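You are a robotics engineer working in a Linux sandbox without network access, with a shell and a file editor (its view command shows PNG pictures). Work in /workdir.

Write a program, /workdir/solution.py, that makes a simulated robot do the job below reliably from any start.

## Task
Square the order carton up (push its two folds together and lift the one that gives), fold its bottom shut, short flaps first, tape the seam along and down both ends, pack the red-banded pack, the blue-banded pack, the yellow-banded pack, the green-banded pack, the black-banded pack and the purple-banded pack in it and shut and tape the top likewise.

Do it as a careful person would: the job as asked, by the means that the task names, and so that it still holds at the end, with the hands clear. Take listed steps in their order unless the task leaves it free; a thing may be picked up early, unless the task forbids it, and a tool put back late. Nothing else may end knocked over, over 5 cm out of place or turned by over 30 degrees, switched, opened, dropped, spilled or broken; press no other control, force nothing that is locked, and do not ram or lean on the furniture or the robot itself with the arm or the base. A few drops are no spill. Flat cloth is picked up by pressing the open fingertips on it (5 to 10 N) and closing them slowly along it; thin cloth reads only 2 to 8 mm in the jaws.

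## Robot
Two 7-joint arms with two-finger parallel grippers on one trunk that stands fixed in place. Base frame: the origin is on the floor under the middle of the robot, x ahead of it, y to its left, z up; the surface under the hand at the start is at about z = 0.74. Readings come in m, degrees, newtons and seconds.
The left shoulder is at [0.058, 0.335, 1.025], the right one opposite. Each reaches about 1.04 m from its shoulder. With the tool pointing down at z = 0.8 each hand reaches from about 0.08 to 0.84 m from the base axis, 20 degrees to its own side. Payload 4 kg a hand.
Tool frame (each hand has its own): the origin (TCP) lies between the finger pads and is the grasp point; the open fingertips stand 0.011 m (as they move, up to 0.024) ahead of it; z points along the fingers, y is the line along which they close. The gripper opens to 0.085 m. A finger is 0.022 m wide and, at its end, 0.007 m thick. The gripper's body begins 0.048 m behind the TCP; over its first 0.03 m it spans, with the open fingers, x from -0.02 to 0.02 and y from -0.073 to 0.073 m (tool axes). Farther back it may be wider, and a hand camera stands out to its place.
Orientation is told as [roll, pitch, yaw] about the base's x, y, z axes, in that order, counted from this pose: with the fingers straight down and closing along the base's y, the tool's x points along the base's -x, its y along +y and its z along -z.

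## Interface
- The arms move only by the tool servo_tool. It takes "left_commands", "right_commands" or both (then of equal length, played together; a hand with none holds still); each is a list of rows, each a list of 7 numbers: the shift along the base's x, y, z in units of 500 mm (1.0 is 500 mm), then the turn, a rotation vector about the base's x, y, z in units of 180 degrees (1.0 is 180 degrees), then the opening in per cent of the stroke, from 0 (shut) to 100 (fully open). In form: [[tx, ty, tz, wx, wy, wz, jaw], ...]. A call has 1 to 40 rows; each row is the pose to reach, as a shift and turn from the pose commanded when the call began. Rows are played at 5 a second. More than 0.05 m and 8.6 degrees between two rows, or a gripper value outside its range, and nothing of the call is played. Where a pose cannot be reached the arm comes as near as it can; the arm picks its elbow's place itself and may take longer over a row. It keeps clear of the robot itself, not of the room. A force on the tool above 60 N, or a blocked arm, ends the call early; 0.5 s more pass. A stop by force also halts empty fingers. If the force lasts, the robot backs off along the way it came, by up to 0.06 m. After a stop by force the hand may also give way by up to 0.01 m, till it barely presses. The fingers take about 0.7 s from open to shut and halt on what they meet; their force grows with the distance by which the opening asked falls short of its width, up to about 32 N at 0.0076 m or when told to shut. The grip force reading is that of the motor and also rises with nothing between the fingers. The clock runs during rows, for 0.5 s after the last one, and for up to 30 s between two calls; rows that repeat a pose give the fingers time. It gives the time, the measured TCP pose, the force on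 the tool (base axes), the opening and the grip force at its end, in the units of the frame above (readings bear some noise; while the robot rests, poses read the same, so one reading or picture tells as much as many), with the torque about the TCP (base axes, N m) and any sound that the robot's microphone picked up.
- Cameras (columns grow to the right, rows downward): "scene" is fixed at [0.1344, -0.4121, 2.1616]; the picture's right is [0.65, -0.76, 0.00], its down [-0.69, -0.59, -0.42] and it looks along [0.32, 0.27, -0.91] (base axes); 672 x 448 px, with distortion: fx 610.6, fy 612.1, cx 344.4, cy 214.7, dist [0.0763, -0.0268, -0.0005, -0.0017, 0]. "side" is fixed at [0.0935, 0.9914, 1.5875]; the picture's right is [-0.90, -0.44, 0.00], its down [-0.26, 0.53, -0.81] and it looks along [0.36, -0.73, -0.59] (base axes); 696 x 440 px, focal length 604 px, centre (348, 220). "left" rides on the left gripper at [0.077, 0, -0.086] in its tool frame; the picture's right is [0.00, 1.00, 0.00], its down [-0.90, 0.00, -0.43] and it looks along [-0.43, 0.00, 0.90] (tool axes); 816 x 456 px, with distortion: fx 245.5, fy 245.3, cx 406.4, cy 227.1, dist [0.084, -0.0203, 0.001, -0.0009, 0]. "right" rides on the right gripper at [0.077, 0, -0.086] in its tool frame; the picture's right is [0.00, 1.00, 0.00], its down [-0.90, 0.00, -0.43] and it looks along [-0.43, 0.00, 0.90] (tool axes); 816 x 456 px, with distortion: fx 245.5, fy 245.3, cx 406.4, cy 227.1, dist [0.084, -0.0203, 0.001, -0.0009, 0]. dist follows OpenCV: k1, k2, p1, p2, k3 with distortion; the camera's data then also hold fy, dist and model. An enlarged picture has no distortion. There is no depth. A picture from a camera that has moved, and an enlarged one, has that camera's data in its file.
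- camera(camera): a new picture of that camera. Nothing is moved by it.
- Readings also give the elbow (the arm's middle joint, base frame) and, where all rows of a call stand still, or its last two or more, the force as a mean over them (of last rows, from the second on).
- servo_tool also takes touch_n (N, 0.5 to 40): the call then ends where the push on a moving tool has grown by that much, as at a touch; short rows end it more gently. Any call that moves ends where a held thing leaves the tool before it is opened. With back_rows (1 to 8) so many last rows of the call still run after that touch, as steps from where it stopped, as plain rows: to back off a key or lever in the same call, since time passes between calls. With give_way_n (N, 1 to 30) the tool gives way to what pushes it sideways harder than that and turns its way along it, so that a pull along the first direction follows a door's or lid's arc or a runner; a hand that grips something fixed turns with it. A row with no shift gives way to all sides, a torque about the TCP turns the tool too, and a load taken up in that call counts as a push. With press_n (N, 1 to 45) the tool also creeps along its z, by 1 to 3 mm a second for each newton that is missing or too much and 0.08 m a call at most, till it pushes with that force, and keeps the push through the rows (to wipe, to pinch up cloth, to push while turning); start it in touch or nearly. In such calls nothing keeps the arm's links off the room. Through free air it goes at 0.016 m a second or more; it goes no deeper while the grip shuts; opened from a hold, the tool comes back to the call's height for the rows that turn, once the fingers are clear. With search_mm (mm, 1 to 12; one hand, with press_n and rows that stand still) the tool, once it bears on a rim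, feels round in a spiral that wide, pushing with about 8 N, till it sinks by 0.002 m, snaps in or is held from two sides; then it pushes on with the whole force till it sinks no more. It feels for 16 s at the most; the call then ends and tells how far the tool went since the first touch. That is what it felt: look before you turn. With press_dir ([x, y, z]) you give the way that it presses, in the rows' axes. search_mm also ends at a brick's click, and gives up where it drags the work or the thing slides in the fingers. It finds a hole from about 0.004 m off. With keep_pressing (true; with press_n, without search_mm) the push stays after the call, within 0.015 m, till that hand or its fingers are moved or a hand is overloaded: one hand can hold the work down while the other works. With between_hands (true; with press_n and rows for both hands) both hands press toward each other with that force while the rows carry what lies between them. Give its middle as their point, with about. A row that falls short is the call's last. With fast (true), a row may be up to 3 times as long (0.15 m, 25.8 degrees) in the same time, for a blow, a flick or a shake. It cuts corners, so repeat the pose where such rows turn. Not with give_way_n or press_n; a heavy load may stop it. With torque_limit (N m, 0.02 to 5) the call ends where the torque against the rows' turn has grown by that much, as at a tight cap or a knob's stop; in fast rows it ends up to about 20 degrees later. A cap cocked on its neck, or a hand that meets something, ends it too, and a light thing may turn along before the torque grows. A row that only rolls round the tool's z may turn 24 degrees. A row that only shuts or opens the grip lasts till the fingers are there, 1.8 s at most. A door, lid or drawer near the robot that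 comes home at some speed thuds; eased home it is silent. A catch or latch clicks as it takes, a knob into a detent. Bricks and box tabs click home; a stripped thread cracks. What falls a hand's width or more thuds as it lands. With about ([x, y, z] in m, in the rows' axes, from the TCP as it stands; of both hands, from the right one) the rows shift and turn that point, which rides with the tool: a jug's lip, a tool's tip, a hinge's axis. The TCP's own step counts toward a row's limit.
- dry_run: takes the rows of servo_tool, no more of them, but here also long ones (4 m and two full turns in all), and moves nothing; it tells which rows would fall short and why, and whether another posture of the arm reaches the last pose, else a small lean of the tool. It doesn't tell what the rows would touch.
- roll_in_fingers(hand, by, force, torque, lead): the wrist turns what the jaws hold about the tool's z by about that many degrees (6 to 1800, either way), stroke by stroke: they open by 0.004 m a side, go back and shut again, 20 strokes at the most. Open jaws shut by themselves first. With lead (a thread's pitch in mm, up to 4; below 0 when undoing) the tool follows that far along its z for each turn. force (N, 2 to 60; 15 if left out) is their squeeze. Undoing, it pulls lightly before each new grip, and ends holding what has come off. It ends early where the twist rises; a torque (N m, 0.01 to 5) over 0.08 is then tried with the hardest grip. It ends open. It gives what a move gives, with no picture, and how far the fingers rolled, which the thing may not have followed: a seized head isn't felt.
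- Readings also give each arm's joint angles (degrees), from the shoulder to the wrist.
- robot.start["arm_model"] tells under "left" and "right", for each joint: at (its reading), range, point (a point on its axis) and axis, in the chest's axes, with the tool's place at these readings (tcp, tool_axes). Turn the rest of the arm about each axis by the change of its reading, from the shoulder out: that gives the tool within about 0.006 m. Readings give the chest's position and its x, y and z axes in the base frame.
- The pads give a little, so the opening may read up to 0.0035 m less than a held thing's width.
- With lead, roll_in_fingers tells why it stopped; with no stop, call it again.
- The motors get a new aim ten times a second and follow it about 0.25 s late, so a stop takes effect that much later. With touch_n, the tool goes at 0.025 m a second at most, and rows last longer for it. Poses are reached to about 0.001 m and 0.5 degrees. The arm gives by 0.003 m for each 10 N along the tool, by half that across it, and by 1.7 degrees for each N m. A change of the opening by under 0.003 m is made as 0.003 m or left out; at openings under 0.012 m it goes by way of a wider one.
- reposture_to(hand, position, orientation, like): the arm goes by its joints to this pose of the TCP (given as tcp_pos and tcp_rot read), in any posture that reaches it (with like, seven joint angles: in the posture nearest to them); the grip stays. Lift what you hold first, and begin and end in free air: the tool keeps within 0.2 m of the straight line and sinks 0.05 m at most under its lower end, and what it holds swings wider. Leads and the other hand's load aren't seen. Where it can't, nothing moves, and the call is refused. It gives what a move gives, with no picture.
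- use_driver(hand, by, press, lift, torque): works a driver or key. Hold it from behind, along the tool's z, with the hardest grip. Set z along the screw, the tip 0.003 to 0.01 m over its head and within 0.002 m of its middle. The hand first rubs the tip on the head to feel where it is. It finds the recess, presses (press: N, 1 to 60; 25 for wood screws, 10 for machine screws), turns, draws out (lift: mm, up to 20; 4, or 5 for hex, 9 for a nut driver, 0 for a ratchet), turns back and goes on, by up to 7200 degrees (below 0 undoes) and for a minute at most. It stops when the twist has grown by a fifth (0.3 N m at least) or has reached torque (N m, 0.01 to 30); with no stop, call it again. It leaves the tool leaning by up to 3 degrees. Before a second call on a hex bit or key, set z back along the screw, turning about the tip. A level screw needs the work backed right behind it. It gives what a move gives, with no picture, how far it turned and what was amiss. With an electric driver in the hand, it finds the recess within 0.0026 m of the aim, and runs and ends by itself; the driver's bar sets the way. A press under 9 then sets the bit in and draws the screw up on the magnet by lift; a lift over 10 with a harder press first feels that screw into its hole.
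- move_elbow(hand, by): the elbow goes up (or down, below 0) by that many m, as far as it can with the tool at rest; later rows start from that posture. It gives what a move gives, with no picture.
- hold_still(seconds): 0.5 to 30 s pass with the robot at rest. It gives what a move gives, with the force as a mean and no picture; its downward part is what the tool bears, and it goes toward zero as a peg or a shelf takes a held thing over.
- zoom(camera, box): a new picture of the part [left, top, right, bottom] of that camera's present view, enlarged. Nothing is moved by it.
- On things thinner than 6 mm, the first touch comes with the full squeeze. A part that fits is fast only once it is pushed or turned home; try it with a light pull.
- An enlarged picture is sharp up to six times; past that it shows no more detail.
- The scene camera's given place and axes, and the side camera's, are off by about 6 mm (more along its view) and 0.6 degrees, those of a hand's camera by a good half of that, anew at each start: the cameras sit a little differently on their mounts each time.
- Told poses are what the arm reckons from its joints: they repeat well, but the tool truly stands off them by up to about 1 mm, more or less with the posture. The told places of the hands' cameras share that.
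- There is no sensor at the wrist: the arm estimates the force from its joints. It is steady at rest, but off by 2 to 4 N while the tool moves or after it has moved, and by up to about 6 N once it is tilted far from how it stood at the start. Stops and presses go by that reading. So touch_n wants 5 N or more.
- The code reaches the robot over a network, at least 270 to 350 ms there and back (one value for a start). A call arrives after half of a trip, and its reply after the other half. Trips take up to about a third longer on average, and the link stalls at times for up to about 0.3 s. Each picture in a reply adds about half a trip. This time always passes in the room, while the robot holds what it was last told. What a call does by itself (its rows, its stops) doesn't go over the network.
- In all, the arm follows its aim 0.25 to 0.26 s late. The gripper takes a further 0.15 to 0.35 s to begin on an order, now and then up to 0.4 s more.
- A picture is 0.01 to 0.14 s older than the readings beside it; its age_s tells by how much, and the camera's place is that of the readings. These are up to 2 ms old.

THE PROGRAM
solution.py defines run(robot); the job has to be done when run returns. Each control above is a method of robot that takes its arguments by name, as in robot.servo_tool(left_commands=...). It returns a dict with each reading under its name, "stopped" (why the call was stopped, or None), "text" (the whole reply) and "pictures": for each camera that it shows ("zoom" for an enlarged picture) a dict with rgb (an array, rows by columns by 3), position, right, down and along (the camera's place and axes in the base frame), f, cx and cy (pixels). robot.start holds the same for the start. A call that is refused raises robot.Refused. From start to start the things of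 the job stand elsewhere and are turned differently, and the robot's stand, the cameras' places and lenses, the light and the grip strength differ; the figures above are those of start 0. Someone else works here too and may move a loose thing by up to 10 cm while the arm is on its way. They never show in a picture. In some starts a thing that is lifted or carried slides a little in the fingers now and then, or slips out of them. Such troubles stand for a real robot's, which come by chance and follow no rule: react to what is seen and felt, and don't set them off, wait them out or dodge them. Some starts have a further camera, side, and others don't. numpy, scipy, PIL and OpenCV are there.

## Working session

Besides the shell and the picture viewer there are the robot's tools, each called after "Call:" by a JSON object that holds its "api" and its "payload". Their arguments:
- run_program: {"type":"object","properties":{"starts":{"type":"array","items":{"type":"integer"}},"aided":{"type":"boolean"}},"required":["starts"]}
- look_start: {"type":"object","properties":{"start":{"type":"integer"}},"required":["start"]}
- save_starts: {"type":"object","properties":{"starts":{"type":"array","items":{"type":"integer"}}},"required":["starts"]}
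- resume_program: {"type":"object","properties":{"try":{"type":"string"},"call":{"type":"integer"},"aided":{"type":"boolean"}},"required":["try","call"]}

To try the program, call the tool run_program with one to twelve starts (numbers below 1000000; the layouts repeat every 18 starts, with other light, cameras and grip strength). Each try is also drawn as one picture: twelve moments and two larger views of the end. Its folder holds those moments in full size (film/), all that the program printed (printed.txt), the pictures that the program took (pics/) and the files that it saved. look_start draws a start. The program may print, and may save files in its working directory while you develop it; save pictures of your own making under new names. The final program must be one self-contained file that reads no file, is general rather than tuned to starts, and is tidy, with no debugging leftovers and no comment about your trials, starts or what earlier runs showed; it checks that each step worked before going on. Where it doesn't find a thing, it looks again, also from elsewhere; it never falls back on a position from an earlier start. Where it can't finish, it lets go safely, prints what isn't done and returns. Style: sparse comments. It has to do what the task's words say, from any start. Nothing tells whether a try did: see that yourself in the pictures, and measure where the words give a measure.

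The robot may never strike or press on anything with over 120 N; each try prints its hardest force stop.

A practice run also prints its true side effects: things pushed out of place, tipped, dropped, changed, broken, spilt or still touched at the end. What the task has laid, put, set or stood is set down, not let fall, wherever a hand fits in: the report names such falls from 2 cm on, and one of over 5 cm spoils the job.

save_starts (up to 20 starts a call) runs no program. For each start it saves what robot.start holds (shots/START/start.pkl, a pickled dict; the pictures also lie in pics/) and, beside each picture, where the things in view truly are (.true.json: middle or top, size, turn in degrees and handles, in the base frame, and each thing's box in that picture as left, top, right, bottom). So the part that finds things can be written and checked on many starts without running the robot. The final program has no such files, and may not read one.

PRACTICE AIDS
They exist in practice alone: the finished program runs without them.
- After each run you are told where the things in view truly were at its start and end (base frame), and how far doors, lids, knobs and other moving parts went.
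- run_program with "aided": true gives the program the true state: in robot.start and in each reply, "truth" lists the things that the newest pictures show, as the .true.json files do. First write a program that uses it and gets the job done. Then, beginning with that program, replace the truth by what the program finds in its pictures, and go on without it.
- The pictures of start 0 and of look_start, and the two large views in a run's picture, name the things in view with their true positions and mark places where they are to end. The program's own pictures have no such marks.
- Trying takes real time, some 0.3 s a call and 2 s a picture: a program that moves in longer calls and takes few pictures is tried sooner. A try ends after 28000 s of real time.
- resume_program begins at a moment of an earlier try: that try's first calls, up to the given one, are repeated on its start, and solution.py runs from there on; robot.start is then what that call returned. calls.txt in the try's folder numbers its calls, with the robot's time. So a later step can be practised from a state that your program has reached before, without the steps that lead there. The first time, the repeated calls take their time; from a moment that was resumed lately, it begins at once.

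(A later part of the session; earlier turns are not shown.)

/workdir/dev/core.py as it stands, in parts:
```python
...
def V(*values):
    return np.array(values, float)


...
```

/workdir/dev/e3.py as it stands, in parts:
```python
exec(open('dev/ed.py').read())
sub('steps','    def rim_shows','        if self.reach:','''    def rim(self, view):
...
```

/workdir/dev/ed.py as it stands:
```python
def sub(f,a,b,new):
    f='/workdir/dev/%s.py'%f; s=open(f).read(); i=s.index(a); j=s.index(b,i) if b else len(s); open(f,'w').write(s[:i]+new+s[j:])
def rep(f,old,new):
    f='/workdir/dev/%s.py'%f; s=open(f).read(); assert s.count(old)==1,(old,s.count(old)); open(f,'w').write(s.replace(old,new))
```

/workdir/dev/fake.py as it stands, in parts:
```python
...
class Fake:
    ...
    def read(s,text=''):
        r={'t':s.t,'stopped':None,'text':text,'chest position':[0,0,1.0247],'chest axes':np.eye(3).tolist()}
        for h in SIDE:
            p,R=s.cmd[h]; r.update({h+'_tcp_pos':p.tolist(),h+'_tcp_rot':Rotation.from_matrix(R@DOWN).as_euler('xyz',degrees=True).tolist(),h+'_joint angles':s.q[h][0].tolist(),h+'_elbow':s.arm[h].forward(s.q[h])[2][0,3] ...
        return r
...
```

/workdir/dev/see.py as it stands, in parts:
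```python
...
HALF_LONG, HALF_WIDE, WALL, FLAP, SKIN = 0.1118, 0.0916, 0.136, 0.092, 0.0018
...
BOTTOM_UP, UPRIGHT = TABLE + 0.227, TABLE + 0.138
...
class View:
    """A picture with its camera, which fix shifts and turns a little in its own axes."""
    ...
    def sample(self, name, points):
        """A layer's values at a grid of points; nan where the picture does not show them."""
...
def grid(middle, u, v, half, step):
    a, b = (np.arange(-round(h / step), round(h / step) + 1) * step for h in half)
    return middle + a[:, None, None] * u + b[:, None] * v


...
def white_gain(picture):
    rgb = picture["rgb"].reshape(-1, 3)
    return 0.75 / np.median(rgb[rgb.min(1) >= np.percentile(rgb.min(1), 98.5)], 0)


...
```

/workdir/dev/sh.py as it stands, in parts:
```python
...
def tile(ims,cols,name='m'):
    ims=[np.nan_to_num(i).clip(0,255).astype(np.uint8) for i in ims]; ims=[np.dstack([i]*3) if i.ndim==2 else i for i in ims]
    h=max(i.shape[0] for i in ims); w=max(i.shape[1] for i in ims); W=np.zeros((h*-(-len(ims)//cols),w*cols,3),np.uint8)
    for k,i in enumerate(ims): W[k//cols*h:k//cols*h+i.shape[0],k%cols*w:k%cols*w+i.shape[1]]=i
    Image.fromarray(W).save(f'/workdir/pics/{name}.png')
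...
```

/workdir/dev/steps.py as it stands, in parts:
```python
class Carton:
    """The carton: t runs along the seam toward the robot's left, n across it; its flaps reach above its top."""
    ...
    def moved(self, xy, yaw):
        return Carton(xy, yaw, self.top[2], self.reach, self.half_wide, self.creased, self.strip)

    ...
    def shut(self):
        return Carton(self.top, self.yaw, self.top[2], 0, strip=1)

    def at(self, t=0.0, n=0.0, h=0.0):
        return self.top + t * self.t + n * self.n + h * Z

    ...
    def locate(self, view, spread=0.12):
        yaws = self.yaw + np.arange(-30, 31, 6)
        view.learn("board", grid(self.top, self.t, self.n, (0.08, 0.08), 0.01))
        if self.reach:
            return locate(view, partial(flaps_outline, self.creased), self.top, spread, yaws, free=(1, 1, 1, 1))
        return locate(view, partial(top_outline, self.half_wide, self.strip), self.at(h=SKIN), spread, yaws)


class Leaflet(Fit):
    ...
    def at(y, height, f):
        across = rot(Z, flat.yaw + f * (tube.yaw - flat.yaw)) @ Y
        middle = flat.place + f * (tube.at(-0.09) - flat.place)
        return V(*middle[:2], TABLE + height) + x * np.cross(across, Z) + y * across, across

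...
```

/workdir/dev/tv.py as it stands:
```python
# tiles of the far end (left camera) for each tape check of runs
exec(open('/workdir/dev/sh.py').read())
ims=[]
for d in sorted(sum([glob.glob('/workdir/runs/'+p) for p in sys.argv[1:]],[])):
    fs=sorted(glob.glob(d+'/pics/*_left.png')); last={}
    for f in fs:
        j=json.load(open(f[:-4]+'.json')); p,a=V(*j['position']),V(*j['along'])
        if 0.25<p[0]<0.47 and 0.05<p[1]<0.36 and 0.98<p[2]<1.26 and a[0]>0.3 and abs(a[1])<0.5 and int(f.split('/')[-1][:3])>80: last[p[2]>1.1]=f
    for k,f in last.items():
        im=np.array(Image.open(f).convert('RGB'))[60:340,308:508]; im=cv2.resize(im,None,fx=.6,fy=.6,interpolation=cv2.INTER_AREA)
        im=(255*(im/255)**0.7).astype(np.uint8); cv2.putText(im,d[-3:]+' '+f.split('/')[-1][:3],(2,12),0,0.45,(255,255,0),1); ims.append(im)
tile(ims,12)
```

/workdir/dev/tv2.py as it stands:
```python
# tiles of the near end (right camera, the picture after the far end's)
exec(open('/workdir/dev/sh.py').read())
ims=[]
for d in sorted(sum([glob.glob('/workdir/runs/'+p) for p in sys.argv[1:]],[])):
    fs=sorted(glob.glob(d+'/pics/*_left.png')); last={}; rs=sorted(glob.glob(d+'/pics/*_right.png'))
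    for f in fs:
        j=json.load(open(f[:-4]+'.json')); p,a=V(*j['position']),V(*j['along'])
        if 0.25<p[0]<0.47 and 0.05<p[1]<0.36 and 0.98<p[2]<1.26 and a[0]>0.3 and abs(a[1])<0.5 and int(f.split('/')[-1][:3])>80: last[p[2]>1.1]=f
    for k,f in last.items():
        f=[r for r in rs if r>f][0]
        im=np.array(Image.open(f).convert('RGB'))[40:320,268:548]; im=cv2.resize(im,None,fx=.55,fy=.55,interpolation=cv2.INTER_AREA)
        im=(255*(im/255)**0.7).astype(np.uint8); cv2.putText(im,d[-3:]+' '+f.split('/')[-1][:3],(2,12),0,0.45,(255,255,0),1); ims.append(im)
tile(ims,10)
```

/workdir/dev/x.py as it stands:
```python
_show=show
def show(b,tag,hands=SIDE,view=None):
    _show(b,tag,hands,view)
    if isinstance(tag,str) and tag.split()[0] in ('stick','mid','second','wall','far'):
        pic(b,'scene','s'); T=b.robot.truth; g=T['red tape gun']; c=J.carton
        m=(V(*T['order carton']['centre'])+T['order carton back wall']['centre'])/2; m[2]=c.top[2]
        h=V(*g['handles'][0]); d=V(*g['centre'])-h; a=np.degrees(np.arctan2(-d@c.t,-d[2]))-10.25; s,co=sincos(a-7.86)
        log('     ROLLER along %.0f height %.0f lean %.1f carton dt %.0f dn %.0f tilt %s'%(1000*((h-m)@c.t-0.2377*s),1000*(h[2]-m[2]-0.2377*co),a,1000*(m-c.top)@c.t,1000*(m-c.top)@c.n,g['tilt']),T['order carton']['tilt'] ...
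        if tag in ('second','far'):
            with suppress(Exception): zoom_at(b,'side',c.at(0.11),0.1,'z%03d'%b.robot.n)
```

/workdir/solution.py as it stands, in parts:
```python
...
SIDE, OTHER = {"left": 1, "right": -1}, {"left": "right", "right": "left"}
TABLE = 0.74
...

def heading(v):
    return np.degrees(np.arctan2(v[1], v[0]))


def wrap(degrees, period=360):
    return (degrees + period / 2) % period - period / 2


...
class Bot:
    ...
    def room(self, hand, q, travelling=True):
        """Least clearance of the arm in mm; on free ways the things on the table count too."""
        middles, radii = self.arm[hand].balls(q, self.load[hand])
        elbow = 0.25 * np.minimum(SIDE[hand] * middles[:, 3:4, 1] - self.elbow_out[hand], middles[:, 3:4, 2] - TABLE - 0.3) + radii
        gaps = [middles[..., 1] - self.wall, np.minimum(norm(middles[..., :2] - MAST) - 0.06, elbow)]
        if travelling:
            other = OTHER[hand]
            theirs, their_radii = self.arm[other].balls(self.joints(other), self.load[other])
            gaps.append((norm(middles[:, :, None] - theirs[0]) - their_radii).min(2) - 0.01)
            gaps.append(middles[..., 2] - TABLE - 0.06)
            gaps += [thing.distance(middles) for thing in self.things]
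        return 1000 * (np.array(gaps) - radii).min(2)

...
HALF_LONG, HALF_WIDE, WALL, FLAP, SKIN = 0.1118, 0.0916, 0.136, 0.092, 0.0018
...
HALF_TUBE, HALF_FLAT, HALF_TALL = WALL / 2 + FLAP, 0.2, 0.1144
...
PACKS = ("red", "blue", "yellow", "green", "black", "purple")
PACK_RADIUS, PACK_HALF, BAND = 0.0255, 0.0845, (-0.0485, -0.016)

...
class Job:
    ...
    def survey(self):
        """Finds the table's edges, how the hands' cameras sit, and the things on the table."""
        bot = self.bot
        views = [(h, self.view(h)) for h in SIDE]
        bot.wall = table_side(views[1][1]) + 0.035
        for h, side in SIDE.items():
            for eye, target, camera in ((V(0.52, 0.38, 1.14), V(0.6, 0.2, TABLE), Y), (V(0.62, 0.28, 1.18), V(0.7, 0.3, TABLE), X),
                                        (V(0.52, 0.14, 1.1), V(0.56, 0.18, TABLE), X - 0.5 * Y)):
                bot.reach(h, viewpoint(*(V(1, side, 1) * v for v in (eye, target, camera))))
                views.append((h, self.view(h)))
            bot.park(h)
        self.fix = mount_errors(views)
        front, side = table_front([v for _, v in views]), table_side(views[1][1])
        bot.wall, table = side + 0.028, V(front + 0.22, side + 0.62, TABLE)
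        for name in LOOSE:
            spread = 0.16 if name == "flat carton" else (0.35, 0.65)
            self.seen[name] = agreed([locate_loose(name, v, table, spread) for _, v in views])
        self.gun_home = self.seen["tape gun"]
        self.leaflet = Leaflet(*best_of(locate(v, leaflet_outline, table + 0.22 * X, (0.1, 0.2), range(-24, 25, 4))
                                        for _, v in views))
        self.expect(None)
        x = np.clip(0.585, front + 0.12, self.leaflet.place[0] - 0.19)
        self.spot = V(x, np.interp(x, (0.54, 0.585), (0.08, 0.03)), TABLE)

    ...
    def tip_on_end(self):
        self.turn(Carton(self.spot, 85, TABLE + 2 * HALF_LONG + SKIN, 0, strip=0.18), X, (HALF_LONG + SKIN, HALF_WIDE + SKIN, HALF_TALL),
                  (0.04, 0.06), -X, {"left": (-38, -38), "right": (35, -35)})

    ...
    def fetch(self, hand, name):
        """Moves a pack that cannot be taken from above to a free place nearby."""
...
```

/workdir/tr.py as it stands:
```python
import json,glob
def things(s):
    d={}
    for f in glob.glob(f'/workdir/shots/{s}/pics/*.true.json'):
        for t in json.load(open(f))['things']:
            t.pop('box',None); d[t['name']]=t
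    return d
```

View /workdir/pics/m.png

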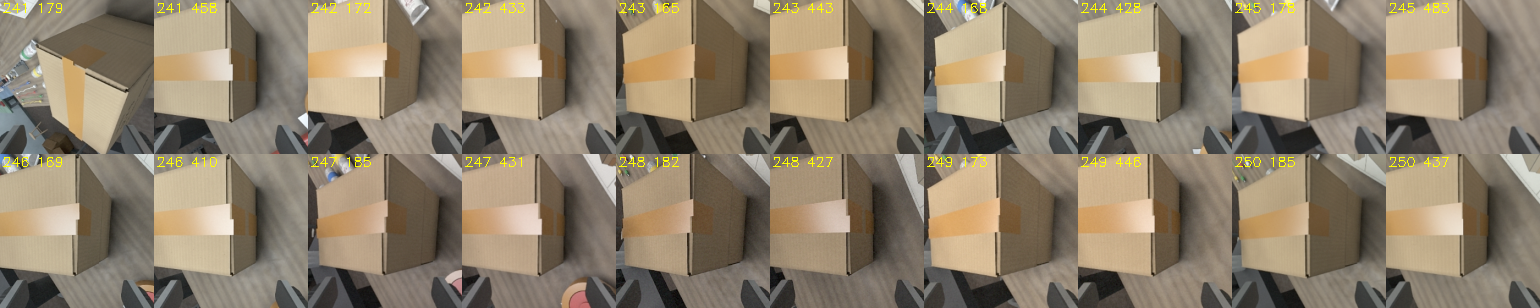

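View /workdir/runs/096_start245/film.png

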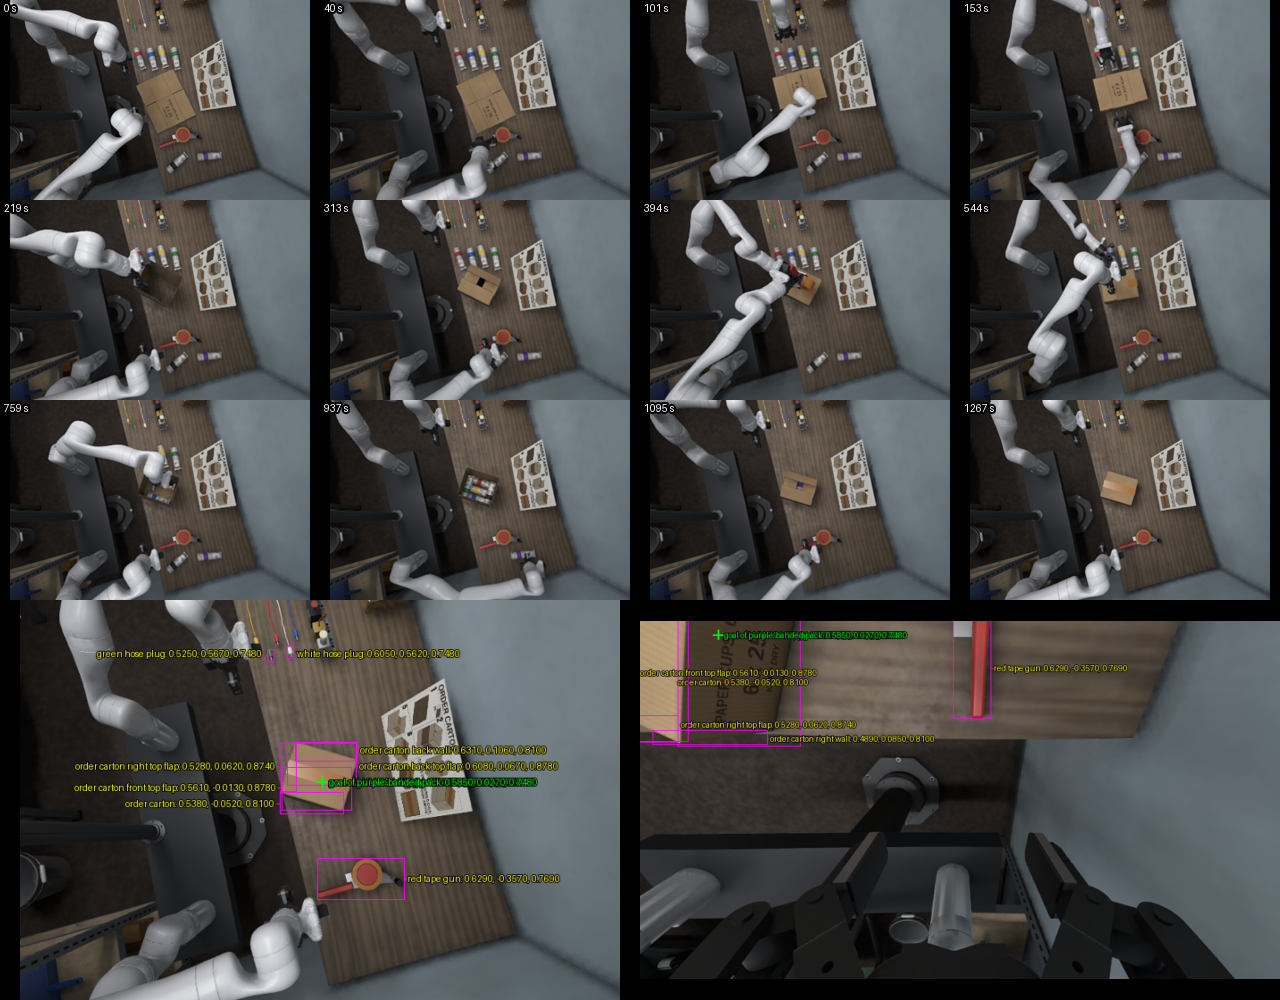

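```bash
cd /workdir && python3 - <<'E'
exec(open('/workdir/dev/sh.py').read())
d='/workdir/runs/096_start245/pics/'
ims=[]
for n in '218_left 220_left 228_left 231_left 233_left 237_left 240_left 250_left 252_left 254_left 258_left 261_left 276_right 280_left 364_right 366_right 368_right 382_right 384_right 388_right'.split():
    im=np.array(Image.open(d+n+'.png').convert('RGB')); im=cv2.resize(im,None,fx=.36,fy=.36,interpolation=cv2.INTER_AREA)
    im=(255*(im/255)**0.7).astype(np.uint8); cv2.putText(im,n,(2,12),0,0.45,(255,255,0),1); ims.append(im)
tile(ims,5)
E
awk '$1>=300 && $1<=345' runs/096_start245/calls.txt | tr '\n' ';'
```

```text
300 875.6 s servo_tool;301 878.3 s servo_tool;302 880.3 s servo_tool;303 880.7 s camera;304 883.7 s servo_tool;305 888.2 s servo_tool;306 888.6 s camera;307 892.3 s servo_tool;308 894.4 s servo_tool;309 897.3 s servo_tool;310 899.1 s servo_tool;311 901.7 s servo_tool;312 905.4 s servo_tool;313 908.3 s servo_tool;314 912.6 s servo_tool;315 913.0 s camera;316 918.3 s servo_tool;317 918.7 s camera;318 921.6 s servo_tool;319 922.0 s camera;320 923.5 s servo_tool;321 926.1 s servo_tool;322 928.5 s servo_tool;323 930.3 s servo_tool;324 932.2 s hold_still;325 933.6 s servo_tool;326 934.7 s servo_tool;327 936.7 s servo_tool;328 939.3 s servo_tool;329 941.8 s servo_tool;330 946.4 s servo_tool;331 950.6 s servo_tool;332 950.9 s camera;333 956.1 s servo_tool;334 956.4 s camera;335 960.7 s servo_tool;336 962.7 s move_elbow;337 963.8 s servo_tool;338 964.4 s camera;339 965.9 s servo_tool;340 968.6 s servo_tool;341 971.1 s servo_tool;342 971.5 s camera;343 974.9 s servo_tool;344 980.7 s servo_tool;345 981.1 s camera;
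```

View /workdir/pics/m.png

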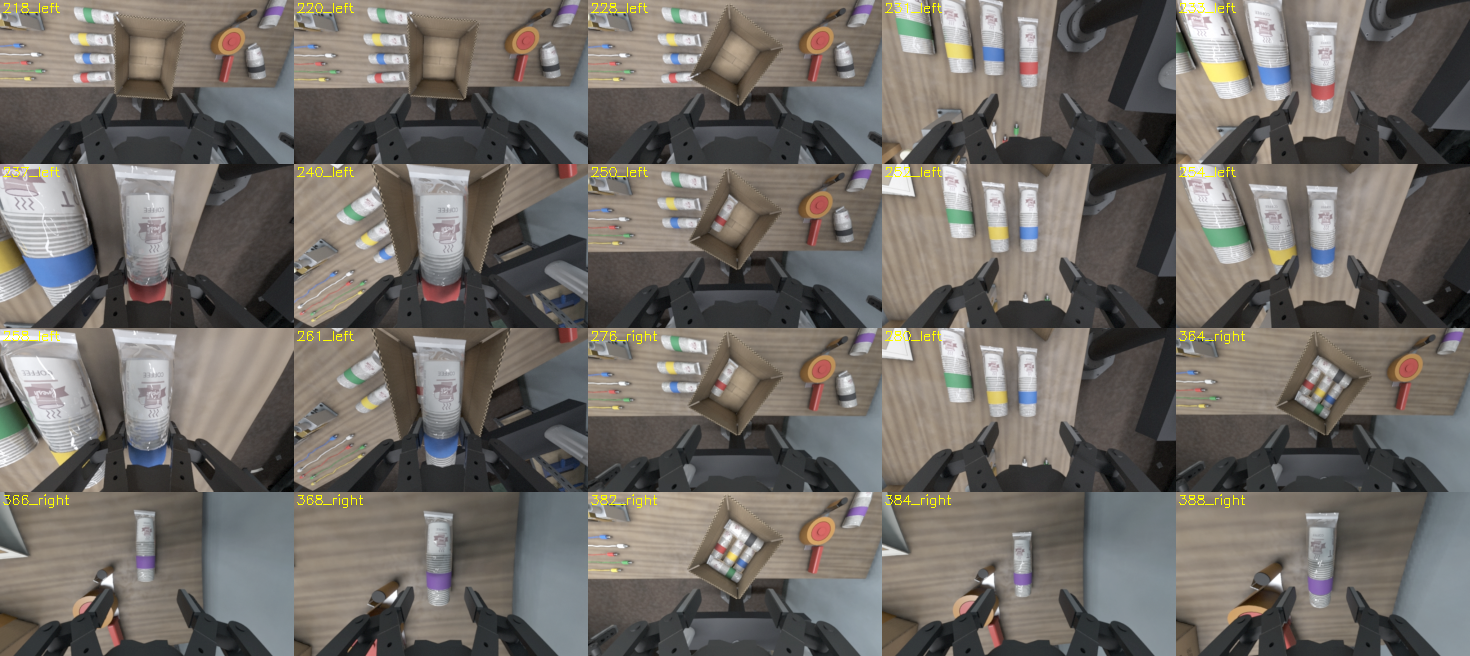

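```bash
cd /workdir && cat dev/sh.py | head -30; cat > dev/tm.py <<'E'
# rectified end walls at the end of final runs: tm.py RUN
exec(open('/workdir/dev/sh.py').read())
def load(f):
    j=json.load(open(f[:-4]+'.json')); j['rgb']=np.array(Image.open(f).convert('RGB')); return j
ims=[]
for d in sorted(sum([glob.glob('/workdir/runs/'+p) for p in sys.argv[1:]],[])):
    L=sorted(glob.glob(d+'/pics/*_left.png'))[-1]; R=[r for r in sorted(glob.glob(d+'/pics/*_right.png')) if r>L][0]
    for side,f in ((1,L),(-1,R)):
        p=load(f); v=View(p,gain=white_gain(load(d+'/pics/000_'+f.split('_')[-1])))
        c=Carton(V(0.58,0.04,0),58,UPRIGHT).shut(); fit=c.locate(v); c=c.moved(fit.place,fit.yaw)
        g=grid(c.at(side*(HALF_LONG+SKIN),0,SKIN-0.07),-Z,c.n,(0.08,0.06),0.001)
        im=np.uint8(255*np.nan_to_num(v.sample('rgb',g)).clip(0,1)**0.6)
        for k in (0,50,140): cv2.line(im,(0,10+k),(18,10+k),(0,255,0),1)
        cv2.line(im,(102,100),(120,100),(0,255,255),1)
        cv2.putText(im,d[-3:]+' %d'%(100*fit.score),(40,9),0,0.35,(255,255,0),1); ims.append(im)
tile(ims,12)
E
python3 dev/tm.py '096*'
```

```text
for f in ('core','see','steps'): exec(compile(open(f'/workdir/dev/{f}.py').read(),f'/workdir/dev/{f}.py','exec'))
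import pickle,sys,json,glob
sys.path.insert(0,'/workdir')
from tr import things
from PIL import Image
np.set_printoptions(precision=3,suppress=True,linewidth=200)
def shot(s): return pickle.load(open(f'/workdir/shots/{s}/start.pkl','rb'))
def tile(ims,cols,name='m'):
    ims=[np.nan_to_num(i).clip(0,255).astype(np.uint8) for i in ims]; ims=[np.dstack([i]*3) if i.ndim==2 else i for i in ims]
    h=max(i.shape[0] for i in ims); w=max(i.shape[1] for i in ims); W=np.zeros((h*-(-len(ims)//cols),w*cols,3),np.uint8)
    for k,i in enumerate(ims): W[k//cols*h:k//cols*h+i.shape[0],k%cols*w:k%cols*w+i.shape[1]]=i
    Image.fromarray(W).save(f'/workdir/pics/{name}.png')
def loadpic(f):
    d=json.load(open(f[:-4]+'.json')); d['rgb']=np.array(Image.open(f).convert('RGB')); return d
def vload(run,n):
    f=glob.glob(f'/workdir/runs/{run}*')[0]+'/v%03d'%n; d=pickle.load(open(f+'.pkl','rb')); p=dict(d['pic']); p['rgb']=np.array(Image.open(f+'.png').convert('RGB'))
    v=View(p,d['fix'],d['gain']).without_fingers(d['jaw']); v.raw=p['rgb']; v.d=d; v.T=d['truth']
    v.c=None
    if d['carton']: v.c=Carton((0,0),0,0); vars(v.c).update(d['carton'])
    return v
def true_carton(v):
    g=v.T['order carton']; m=(V(*g['centre'])+v.T['order carton back wall']['centre'])/2
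    return v.c.moved(m,v.c.yaw+wrap(g['yaw']+90-v.c.yaw,180))
def draw(im,v,P,col,r=1):
    for u in v.project(np.asarray(P).reshape(-1,3)):
        if np.isfinite(u).all(): cv2.circle(im,tuple(int(round(x)) for x in u),r,col,-1)
    return im
```

View /workdir/pics/m.png

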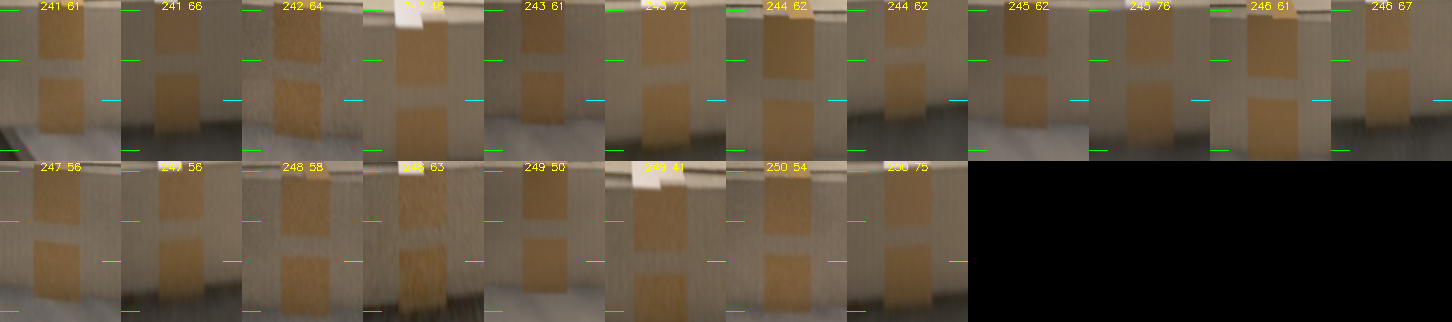

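```bash
cd /workdir
python3 - <<'E'
import ast,re,collections
s=open('/workdir/solution.py').read(); t=ast.parse(s)
words=collections.Counter(re.findall(r'[A-Za-z_]\w*',s))
for n in ast.walk(t):
    if isinstance(n,(ast.FunctionDef,ast.ClassDef)) and words[n.name]<2: print('unused',n.name)
    if isinstance(n,ast.Name) and isinstance(n.ctx,ast.Store) and words[n.id]<2: print('unused var',n.id,n.lineno)
    if isinstance(n,ast.Attribute) and isinstance(n.ctx,ast.Store) and words[n.attr]<2: print('unused attr',n.attr)
    if isinstance(n,ast.FunctionDef):
        loads={m.id for m in ast.walk(n) if isinstance(m,ast.Name) and isinstance(m.ctx,ast.Load)}
        for a in n.args.args:
            if a.arg not in loads and a.arg!='self': print('unused arg',n.name,a.arg)
        for m in ast.walk(n):
            if isinstance(m,ast.Name) and isinstance(m.ctx,ast.Store) and m.id not in loads and m.id!='_': print('unused local',n.name,m.id)
print([ (i+1,len(l)) for i,l in enumerate(s.split('\n')) if len(l)>130])
E
grep -n "#" solution.py; grep -n "print\|open(\|truth\|sleep" solution.py
```

```text
unused heading
unused arg top_outline eye
unused arg flat_outline eye
unused arg flaps_outline eye
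unused arg lid_outline eye
unused arg leaflet_outline eye
unused var PACK_HALF 563
[(314, 131), (1263, 131), (1390, 137)]
17:# Arm: upper arm, forearm, wrist to TCP; the mast stands behind the chest.
22:# Degrees a row; a joint that has to go faster makes the arm swing its elbow.
555:# Carton: half spans to the walls' mid-planes, wall height, flap length, half the board.
561:# Pack, along its axis from its middle toward the film's tail.
565:# Tape gun, in its own axes from the handle's middle: x toward the nose, z up as it lies.
572:# Hue, its tolerance and the least saturation.
822:# Things that lie on the table: outline, height of its origin, yaws to try and seed.
1166:# Packs: three lie along the seam on the floor, three across them.
1601:        # The lower packs bear the upper ones best if they all lie the same way round.
1703:                print(trouble)
1726:    print("Not done: " + "; ".join(name for name, _ in steps) if steps else "Done.")
```

```bash
cd /workdir && python3 - <<'E'
exec(open('dev/ed.py').read())
sub('core','def heading(','def wrap(','')
rep('see','PACK_RADIUS, PACK_HALF, BAND = 0.0255, 0.0845, (','PACK_RADIUS, BAND = 0.0255, (')
rep('core','''        elbow = 0.25 * np.minimum(SIDE[hand] * middles[:, 3:4, 1] - self.elbow_out[hand], middles[:, 3:4, 2] - TABLE - 0.3) + radii
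''','''        elbow = radii + 0.25 * np.minimum(SIDE[hand] * middles[:, 3:4, 1] - self.elbow_out[hand],
                                          middles[:, 3:4, 2] - TABLE - 0.3)
''')
rep('job','''V(0.6, 0.2, TABLE), Y), (V(0.62''','''V(0.6, 0.2, TABLE), Y),
                                        (V(0.62''')
rep('job','''strip=0.18), X, (HALF_LONG + SKIN, HALF_WIDE + SKIN, HALF_TALL),
                  (0.04, 0.06)''','''strip=0.18), X,
                  (HALF_LONG + SKIN, HALF_WIDE + SKIN, HALF_TALL), (0.04, 0.06)''')
E
grep -n "heading\|PACK_HALF" dev/dbg.py dev/x.py | head -3; ./mkf; diff solution.py dev/final_096.py; cp solution.py dev/final_097.py
```

```text
 1724 11111 86529 solution.py
63a64,67
> def heading(v):
>     return np.degrees(np.arctan2(v[1], v[0]))
> 
> 
310,311c314
<         elbow = radii + 0.25 * np.minimum(SIDE[hand] * middles[:, 3:4, 1] - self.elbow_out[hand],
<                                           middles[:, 3:4, 2] - TABLE - 0.3)
---
>         elbow = 0.25 * np.minimum(SIDE[hand] * middles[:, 3:4, 1] - self.elbow_out[hand], middles[:, 3:4, 2] - TABLE - 0.3) + radii
560c563
< PACK_RADIUS, BAND = 0.0255, (-0.0485, -0.016)
---
> PACK_RADIUS, PACK_HALF, BAND = 0.0255, 0.0845, (-0.0485, -0.016)
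1260,1261c1263
<             for eye, target, camera in ((V(0.52, 0.38, 1.14), V(0.6, 0.2, TABLE), Y),
<                                         (V(0.62, 0.28, 1.18), V(0.7, 0.3, TABLE), X),
---
>             for eye, target, camera in ((V(0.52, 0.38, 1.14), V(0.6, 0.2, TABLE), Y), (V(0.62, 0.28, 1.18), V(0.7, 0.3, TABLE), X),
1388,1389c1390,1391
<         self.turn(Carton(self.spot, 85, TABLE + 2 * HALF_LONG + SKIN, 0, strip=0.18), X,
<                   (HALF_LONG + SKIN, HALF_WIDE + SKIN, HALF_TALL), (0.04, 0.06), -X, {"left": (-38, -38), "right": (35, -35)})
---
>         self.turn(Carton(self.spot, 85, TABLE + 2 * HALF_LONG + SKIN, 0, strip=0.18), X, (HALF_LONG + SKIN, HALF_WIDE + SKIN, HALF_TALL),
>                   (0.04, 0.06), -X, {"left": (-38, -38), "right": (35, -35)})
```

Call:
{"api": "run_program", "payload": {"starts": [251,252,253,254,255,256,257,258,259,260,261,262]}}

```text
start 251: the program ran to its end; ended at 1148 s after 375 calls; force stops 0; side effects: none; picture: runs/097_start251/film.png
truly, at the start (base frame, m): order carton middle [0.626, 0.047, 0.742], turned -100.0 degrees; red-banded pack middle [0.502, 0.359, 0.765], turned -5.0 degrees; order carton inside top [0.565, 0.058, 0.833], turned -100.0 degrees; blue-banded pack middle [0.592, 0.326, 0.765], turned 0.0 degrees; yellow-banded pack middle [0.68, 0.302, 0.765], turned -1.0 degrees; green-banded pack middle [0.802, 0.348, 0.765], turned 5.0 degrees; black-banded pack middle [0.566, -0.477, 0.765], turned 105.0 degrees; purple-banded pack middle [0.76, -0.479, 0.765], turned 102.0 degrees; order carton back bottom flap middle [0.482, -0.109, 0.752], turned to 0.0 degrees (shut 90.0, open 0.0); order carton back wall middle [0.594, -0.13, 0.752], turned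 to 178.0 degrees (shut 90.0, open 0.0); order carton left bottom flap middle [0.522, 0.087, 0.749], turned to 0.0 degrees (shut 90.0, open 0.0); order carton front bottom flap middle [0.514, 0.067, 0.742], turned to 0.0 degrees (shut 90.0, open 0.0); order carton left wall middle [0.63, 0.067, 0.749], turned to 2.0 degrees (shut 90.0, open 0.0); order carton back top flap middle [0.706, -0.151, 0.752], turned to 0.0 degrees (shut 90.0, open 0.0)
truly, at the end (base frame, m): order carton middle [0.539, -0.049, 0.81], turned 148.0 degrees; red-banded pack middle [0.634, 0.078, 0.772], turned -122.0 degrees; order carton inside top [0.587, 0.03, 0.748], turned 148.0 degrees; blue-banded pack middle [0.566, -0.034, 0.772], turned 58.0 degrees; yellow-banded pack middle [0.602, 0.021, 0.772], turned 59.0 degrees; green-banded pack middle [0.513, 0.074, 0.812], turned -29.0 degrees; black-banded pack middle [0.657, -0.012, 0.816], turned 148.0 degrees; purple-banded pack middle [0.588, 0.028, 0.821], turned 148.0 degrees; order carton right top flap middle [0.53, 0.067, 0.874], turned to 89.9 degrees (shut 90.0, open 0.0); order carton right wall middle [0.49, 0.09, 0.81], turned to 88.4 degrees (shut 90.0, open 0.0); order carton back top flap middle [0.608, 0.071, 0.878], turned to 90.2 degrees (shut 90.0, open 0.0); red tape gun middle [0.657, -0.332, 0.769], turned 6.0 degrees; order carton back wall middle [0.632, 0.11, 0.81], turned to 91.6 degrees (shut 90.0, open 0.0); order carton front top flap middle [0.563, -0.01, 0.878], turned to 90.2 degrees (shut 90.0, open 0.0); green hose plug middle [0.525, 0.617, 0.748], turned -180.0 degrees; order carton left top flap middle [0.641, -0.005, 0.874], turned to 89.9 degrees (shut 90.0, open 0.0)
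truly, parts that move: order carton back bottom flap turns from 90 (shut) to 0 (open) degrees: 0 at the start, 0 to 90.3 on the way, 90 at the end; order carton back wall turns from 90 (shut) to 0 (open) degrees: 178 at the start, 45 to 178 on the way, 91.6 at the end; order carton left bottom flap turns from 90 (shut) to 0 (open) degrees: 0 at the start, 0 to 99.3 on the way, 89.7 at the end; order carton front bottom flap turns from 90 (shut) to 0 (open) degrees: 0 at the start, 0 to 90.4 on the way, 90 at the end; order carton left wall turns from 90 (shut) to 0 (open) degrees: 2 at the start, 2 to 135 on the way, 88.4 at the end; order carton back top flap turns from 90 (shut) to 0 (open) degrees: 0 at the start, 0 to 90.3 on the way, 90.2 at the end; order carton left top flap turns from 90 (shut) to 0 (open) degrees: 0 at the start, 0 to 101.9 on the way, 89.9 at the end; order carton front top flap turns from 90 (shut) to 0 (open) degrees: 0 at the start, -0.3 to 90.4 on the way, 90.2 at the end
Done.

start 252: the program ran to its end; ended at 1174 s after 391 calls; force stops 0; side effects: none; picture: runs/097_start252/film.png
truly, at the start (base frame, m): order carton middle [0.595, 0.02, 0.742], turned -90.0 degrees; red-banded pack middle [0.457, 0.276, 0.765], turned 0.0 degrees; order carton inside top [0.533, 0.02, 0.833], turned -90.0 degrees; blue-banded pack middle [0.542, 0.276, 0.765], turned 0.0 degrees; yellow-banded pack middle [0.627, 0.276, 0.765], turned 0.0 degrees; green-banded pack middle [0.712, 0.276, 0.765], turned 0.0 degrees; black-banded pack middle [0.514, -0.51, 0.765], turned 90.0 degrees; purple-banded pack middle [0.724, -0.51, 0.765], turned 90.0 degrees; order carton back bottom flap middle [0.481, -0.16, 0.752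], turned to 0.0 degrees (shut 90.0, open 0.0); order carton back wall middle [0.595, -0.16, 0.752], turned to 178.0 degrees (shut 90.0, open 0.0); order carton left bottom flap middle [0.485, 0.04, 0.749], turned to 0.0 degrees (shut 90.0, open 0.0); red tape gun middle [0.594, -0.375, 0.769], turned 0.0 degrees; order carton left wall middle [0.595, 0.04, 0.749], turned to 2.0 degrees (shut 90.0, open 0.0); order carton front bottom flap middle [0.481, 0.02, 0.742], turned to 0.0 degrees (shut 90.0, open 0.0); order carton back top flap middle [0.709, -0.16, 0.752], turned to 0.0 degrees (shut 90.0, open 0.0); order carton left top flap middle [0.705, 0.04, 0.749], turned to 0.0 degrees (shut 90.0, open 0.0)
truly, at the end (base frame, m): order carton middle [0.538, -0.053, 0.81], turned 147.0 degrees; red-banded pack middle [0.635, 0.072, 0.772], turned -124.0 degrees; order carton inside top [0.589, 0.024, 0.748], turned 147.0 degrees; blue-banded pack middle [0.562, -0.037, 0.772], turned 57.0 degrees; yellow-banded pack middle [0.598, 0.014, 0.772], turned 57.0 degrees; green-banded pack middle [0.513, 0.069, 0.815], turned -32.0 degrees; black-banded pack middle [0.657, -0.021, 0.815], turned 149.0 degrees; order carton right top flap middle [0.532, 0.063, 0.874], turned to 90.0 degrees (shut 90.0, open 0.0); red tape gun middle [0.603, -0.376, 0.769], turned 2.0 degrees; order carton right wall middle [0.493, 0.087, 0.81], turned to 87.9 degrees (shut 90.0, open 0.0); order carton back top flap middle [0.609, 0.066, 0.878], turned to 90.2 degrees (shut 90.0, open 0.0); green hose plug middle [0.475, 0.567, 0.748], turned -180.0 degrees; order carton front top flap middle [0.563, -0.015, 0.878], turned to 90.2 degrees (shut 90.0, open 0.0); order carton back wall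 middle [0.634, 0.104, 0.81], turned to 92.1 degrees (shut 90.0, open 0.0); yellow hose plug middle [0.435, 0.632, 0.748], turned -180.0 degrees; red hose plug middle [0.515, 0.622, 0.748], turned -180.0 degrees
truly, parts that move: order carton back bottom flap turns from 90 (shut) to 0 (open) degrees: 0 at the start, 0 to 90.3 on the way, 90 at the end; order carton back wall turns from 90 (shut) to 0 (open) degrees: 178 at the start, 45 to 178 on the way, 92.1 at the end; order carton left bottom flap turns from 90 (shut) to 0 (open) degrees: 0 at the start, -0.4 to 99.6 on the way, 89.7 at the end; order carton left wall turns from 90 (shut) to 0 (open) degrees: 2 at the start, 2 to 135 on the way, 87.9 at the end; order carton front bottom flap turns from 90 (shut) to 0 (open) degrees: 0 at the start, 0 to 90.4 on the way, 90 at the end; order carton back top flap turns from 90 (shut) to 0 (open) degrees: 0 at the start, 0 to 90.3 on the way, 90.2 at the end; order carton left top flap turns from 90 (shut) to 0 (open) degrees: 0 at the start, 0 to 100.7 on the way, 90 at the end; order carton front top flap turns from 90 (shut) to 0 (open) degrees: 0 at the start, -0.3 to 90.3 on the way, 90.2 at the end
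Done.

start 253: the program ran to its end; ended at 1207 s after 405 calls; force stops 0; side effects: none; picture: runs/097_start253/film.png
truly, at the start (base frame, m): order carton middle [0.495, 0.07, 0.742], turned -90.0 degrees; red-banded pack middle [0.357, 0.326, 0.765], turned 0.0 degrees; order carton inside top [0.433, 0.07, 0.833], turned -90.0 degrees; blue-banded pack middle [0.442, 0.326, 0.765], turned 0.0 degrees; yellow-banded pack middle [0.527, 0.326, 0.765], turned 0.0 degrees; green-banded pack middle [0.612, 0.326, 0.765], turned 0.0 degrees; black-banded pack middle [0.415, -0.46, 0.765], turned 90.0 degrees; purple-banded pack middle [0.625, -0.46, 0.765], turned 90.0 degrees; order carton back wall middle [0.495, -0.11, 0.752], turned to 178.0 degrees (shut 90.0, open 0.0); order carton back bottom flap middle [0.381, -0.11, 0.752], turned to 0.0 degrees (shut 90.0, open 0.0); order carton left wall middle [0.495, 0.09, 0.749], turned to 2.0 degrees (shut 90.0, open 0.0); order carton left bottom flap middle [0.385, 0.09, 0.749], turned to 0.0 degrees (shut 90.0, open 0.0); order carton back top flap middle [0.609, -0.11, 0.752], turned to 0.0 degrees (shut 90.0, open 0.0); order carton left top flap middle [0.605, 0.09, 0.749], turned to 0.0 degrees (shut 90.0, open 0.0); order carton front bottom flap middle [0.381, 0.07, 0.742], turned to 0.0 degrees (shut 90.0, open 0.0); order carton front top flap middle [0.609, 0.07, 0.742], turned to 0.0 degrees (shut 90.0, open 0.0)
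truly, at the end (base frame, m): order carton middle [0.509, -0.012, 0.81], turned 153.0 degrees; red-banded pack middle [0.591, 0.122, 0.772], turned -117.0 degrees; order carton inside top [0.55, 0.07, 0.748], turned 153.0 degrees; blue-banded pack middle [0.531, 0.006, 0.772], turned 63.0 degrees; yellow-banded pack middle [0.565, 0.062, 0.772], turned 64.0 degrees; green-banded pack middle [0.471, 0.107, 0.812], turned -24.0 degrees; black-banded pack middle [0.621, 0.035, 0.816], turned 154.0 degrees; purple-banded pack middle [0.548, 0.07, 0.821], turned 153.0 degrees; red tape gun middle [0.494, -0.323, 0.769], turned 0.0 degrees; order carton right top flap middle [0.489, 0.102, 0.874], turned to 90.0 degrees (shut 90.0, open 0.0); order carton back top flap middle [0.565, 0.114, 0.878], turned to 90.2 degrees (shut 90.0, open 0.0); order carton right wall middle [0.447, 0.121, 0.81], turned to 87.9 degrees (shut 90.0, open 0.0); order carton back wall middle [0.586, 0.155, 0.81], turned to 92.1 degrees (shut 90.0, open 0.0); order carton front top flap middle [0.53, 0.029, 0.878], turned to 90.2 degrees (shut 90.0, open 0.0); order carton left top flap middle [0.606, 0.04, 0.874], turned to 89.9 degrees (shut 90.0, open 0.0); white hose plug middle [0.455, 0.612, 0.748], turned -180.0 degrees
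truly, parts that move: order carton back wall turns from 90 (shut) to 0 (open) degrees: 178 at the start, 45 to 178 on the way, 92.1 at the end; order carton back bottom flap turns from 90 (shut) to 0 (open) degrees: 0 at the start, 0 to 90.3 on the way, 90 at the end; order carton left wall turns from 90 (shut) to 0 (open) degrees: 2 at the start, 2 to 135 on the way, 87.9 at the end; order carton left bottom flap turns from 90 (shut) to 0 (open) degrees: 0 at the start, 0 to 100 on the way, 89.7 at the end; order carton back top flap turns from 90 (shut) to 0 (open) degrees: 0 at the start, 0 to 90.3 on the way, 90.2 at the end; order carton left top flap turns from 90 (shut) to 0 (open) degrees: 0 at the start, 0 to 102.7 on the way, 89.9 at the end; order carton front bottom flap turns from 90 (shut) to 0 (open) degrees: 0 at the start, 0 to 90.4 on the way, 90 at the end; order carton front top flap turns from 90 (shut) to 0 (open) degrees: 0 at the start, -0.4 to 90.4 on the way, 90.2 at the end
Done.

start 254: the program ran to its end; ended at 1241 s after 406 calls; force stops 0; side effects: none; picture: runs/097_start254/film.png
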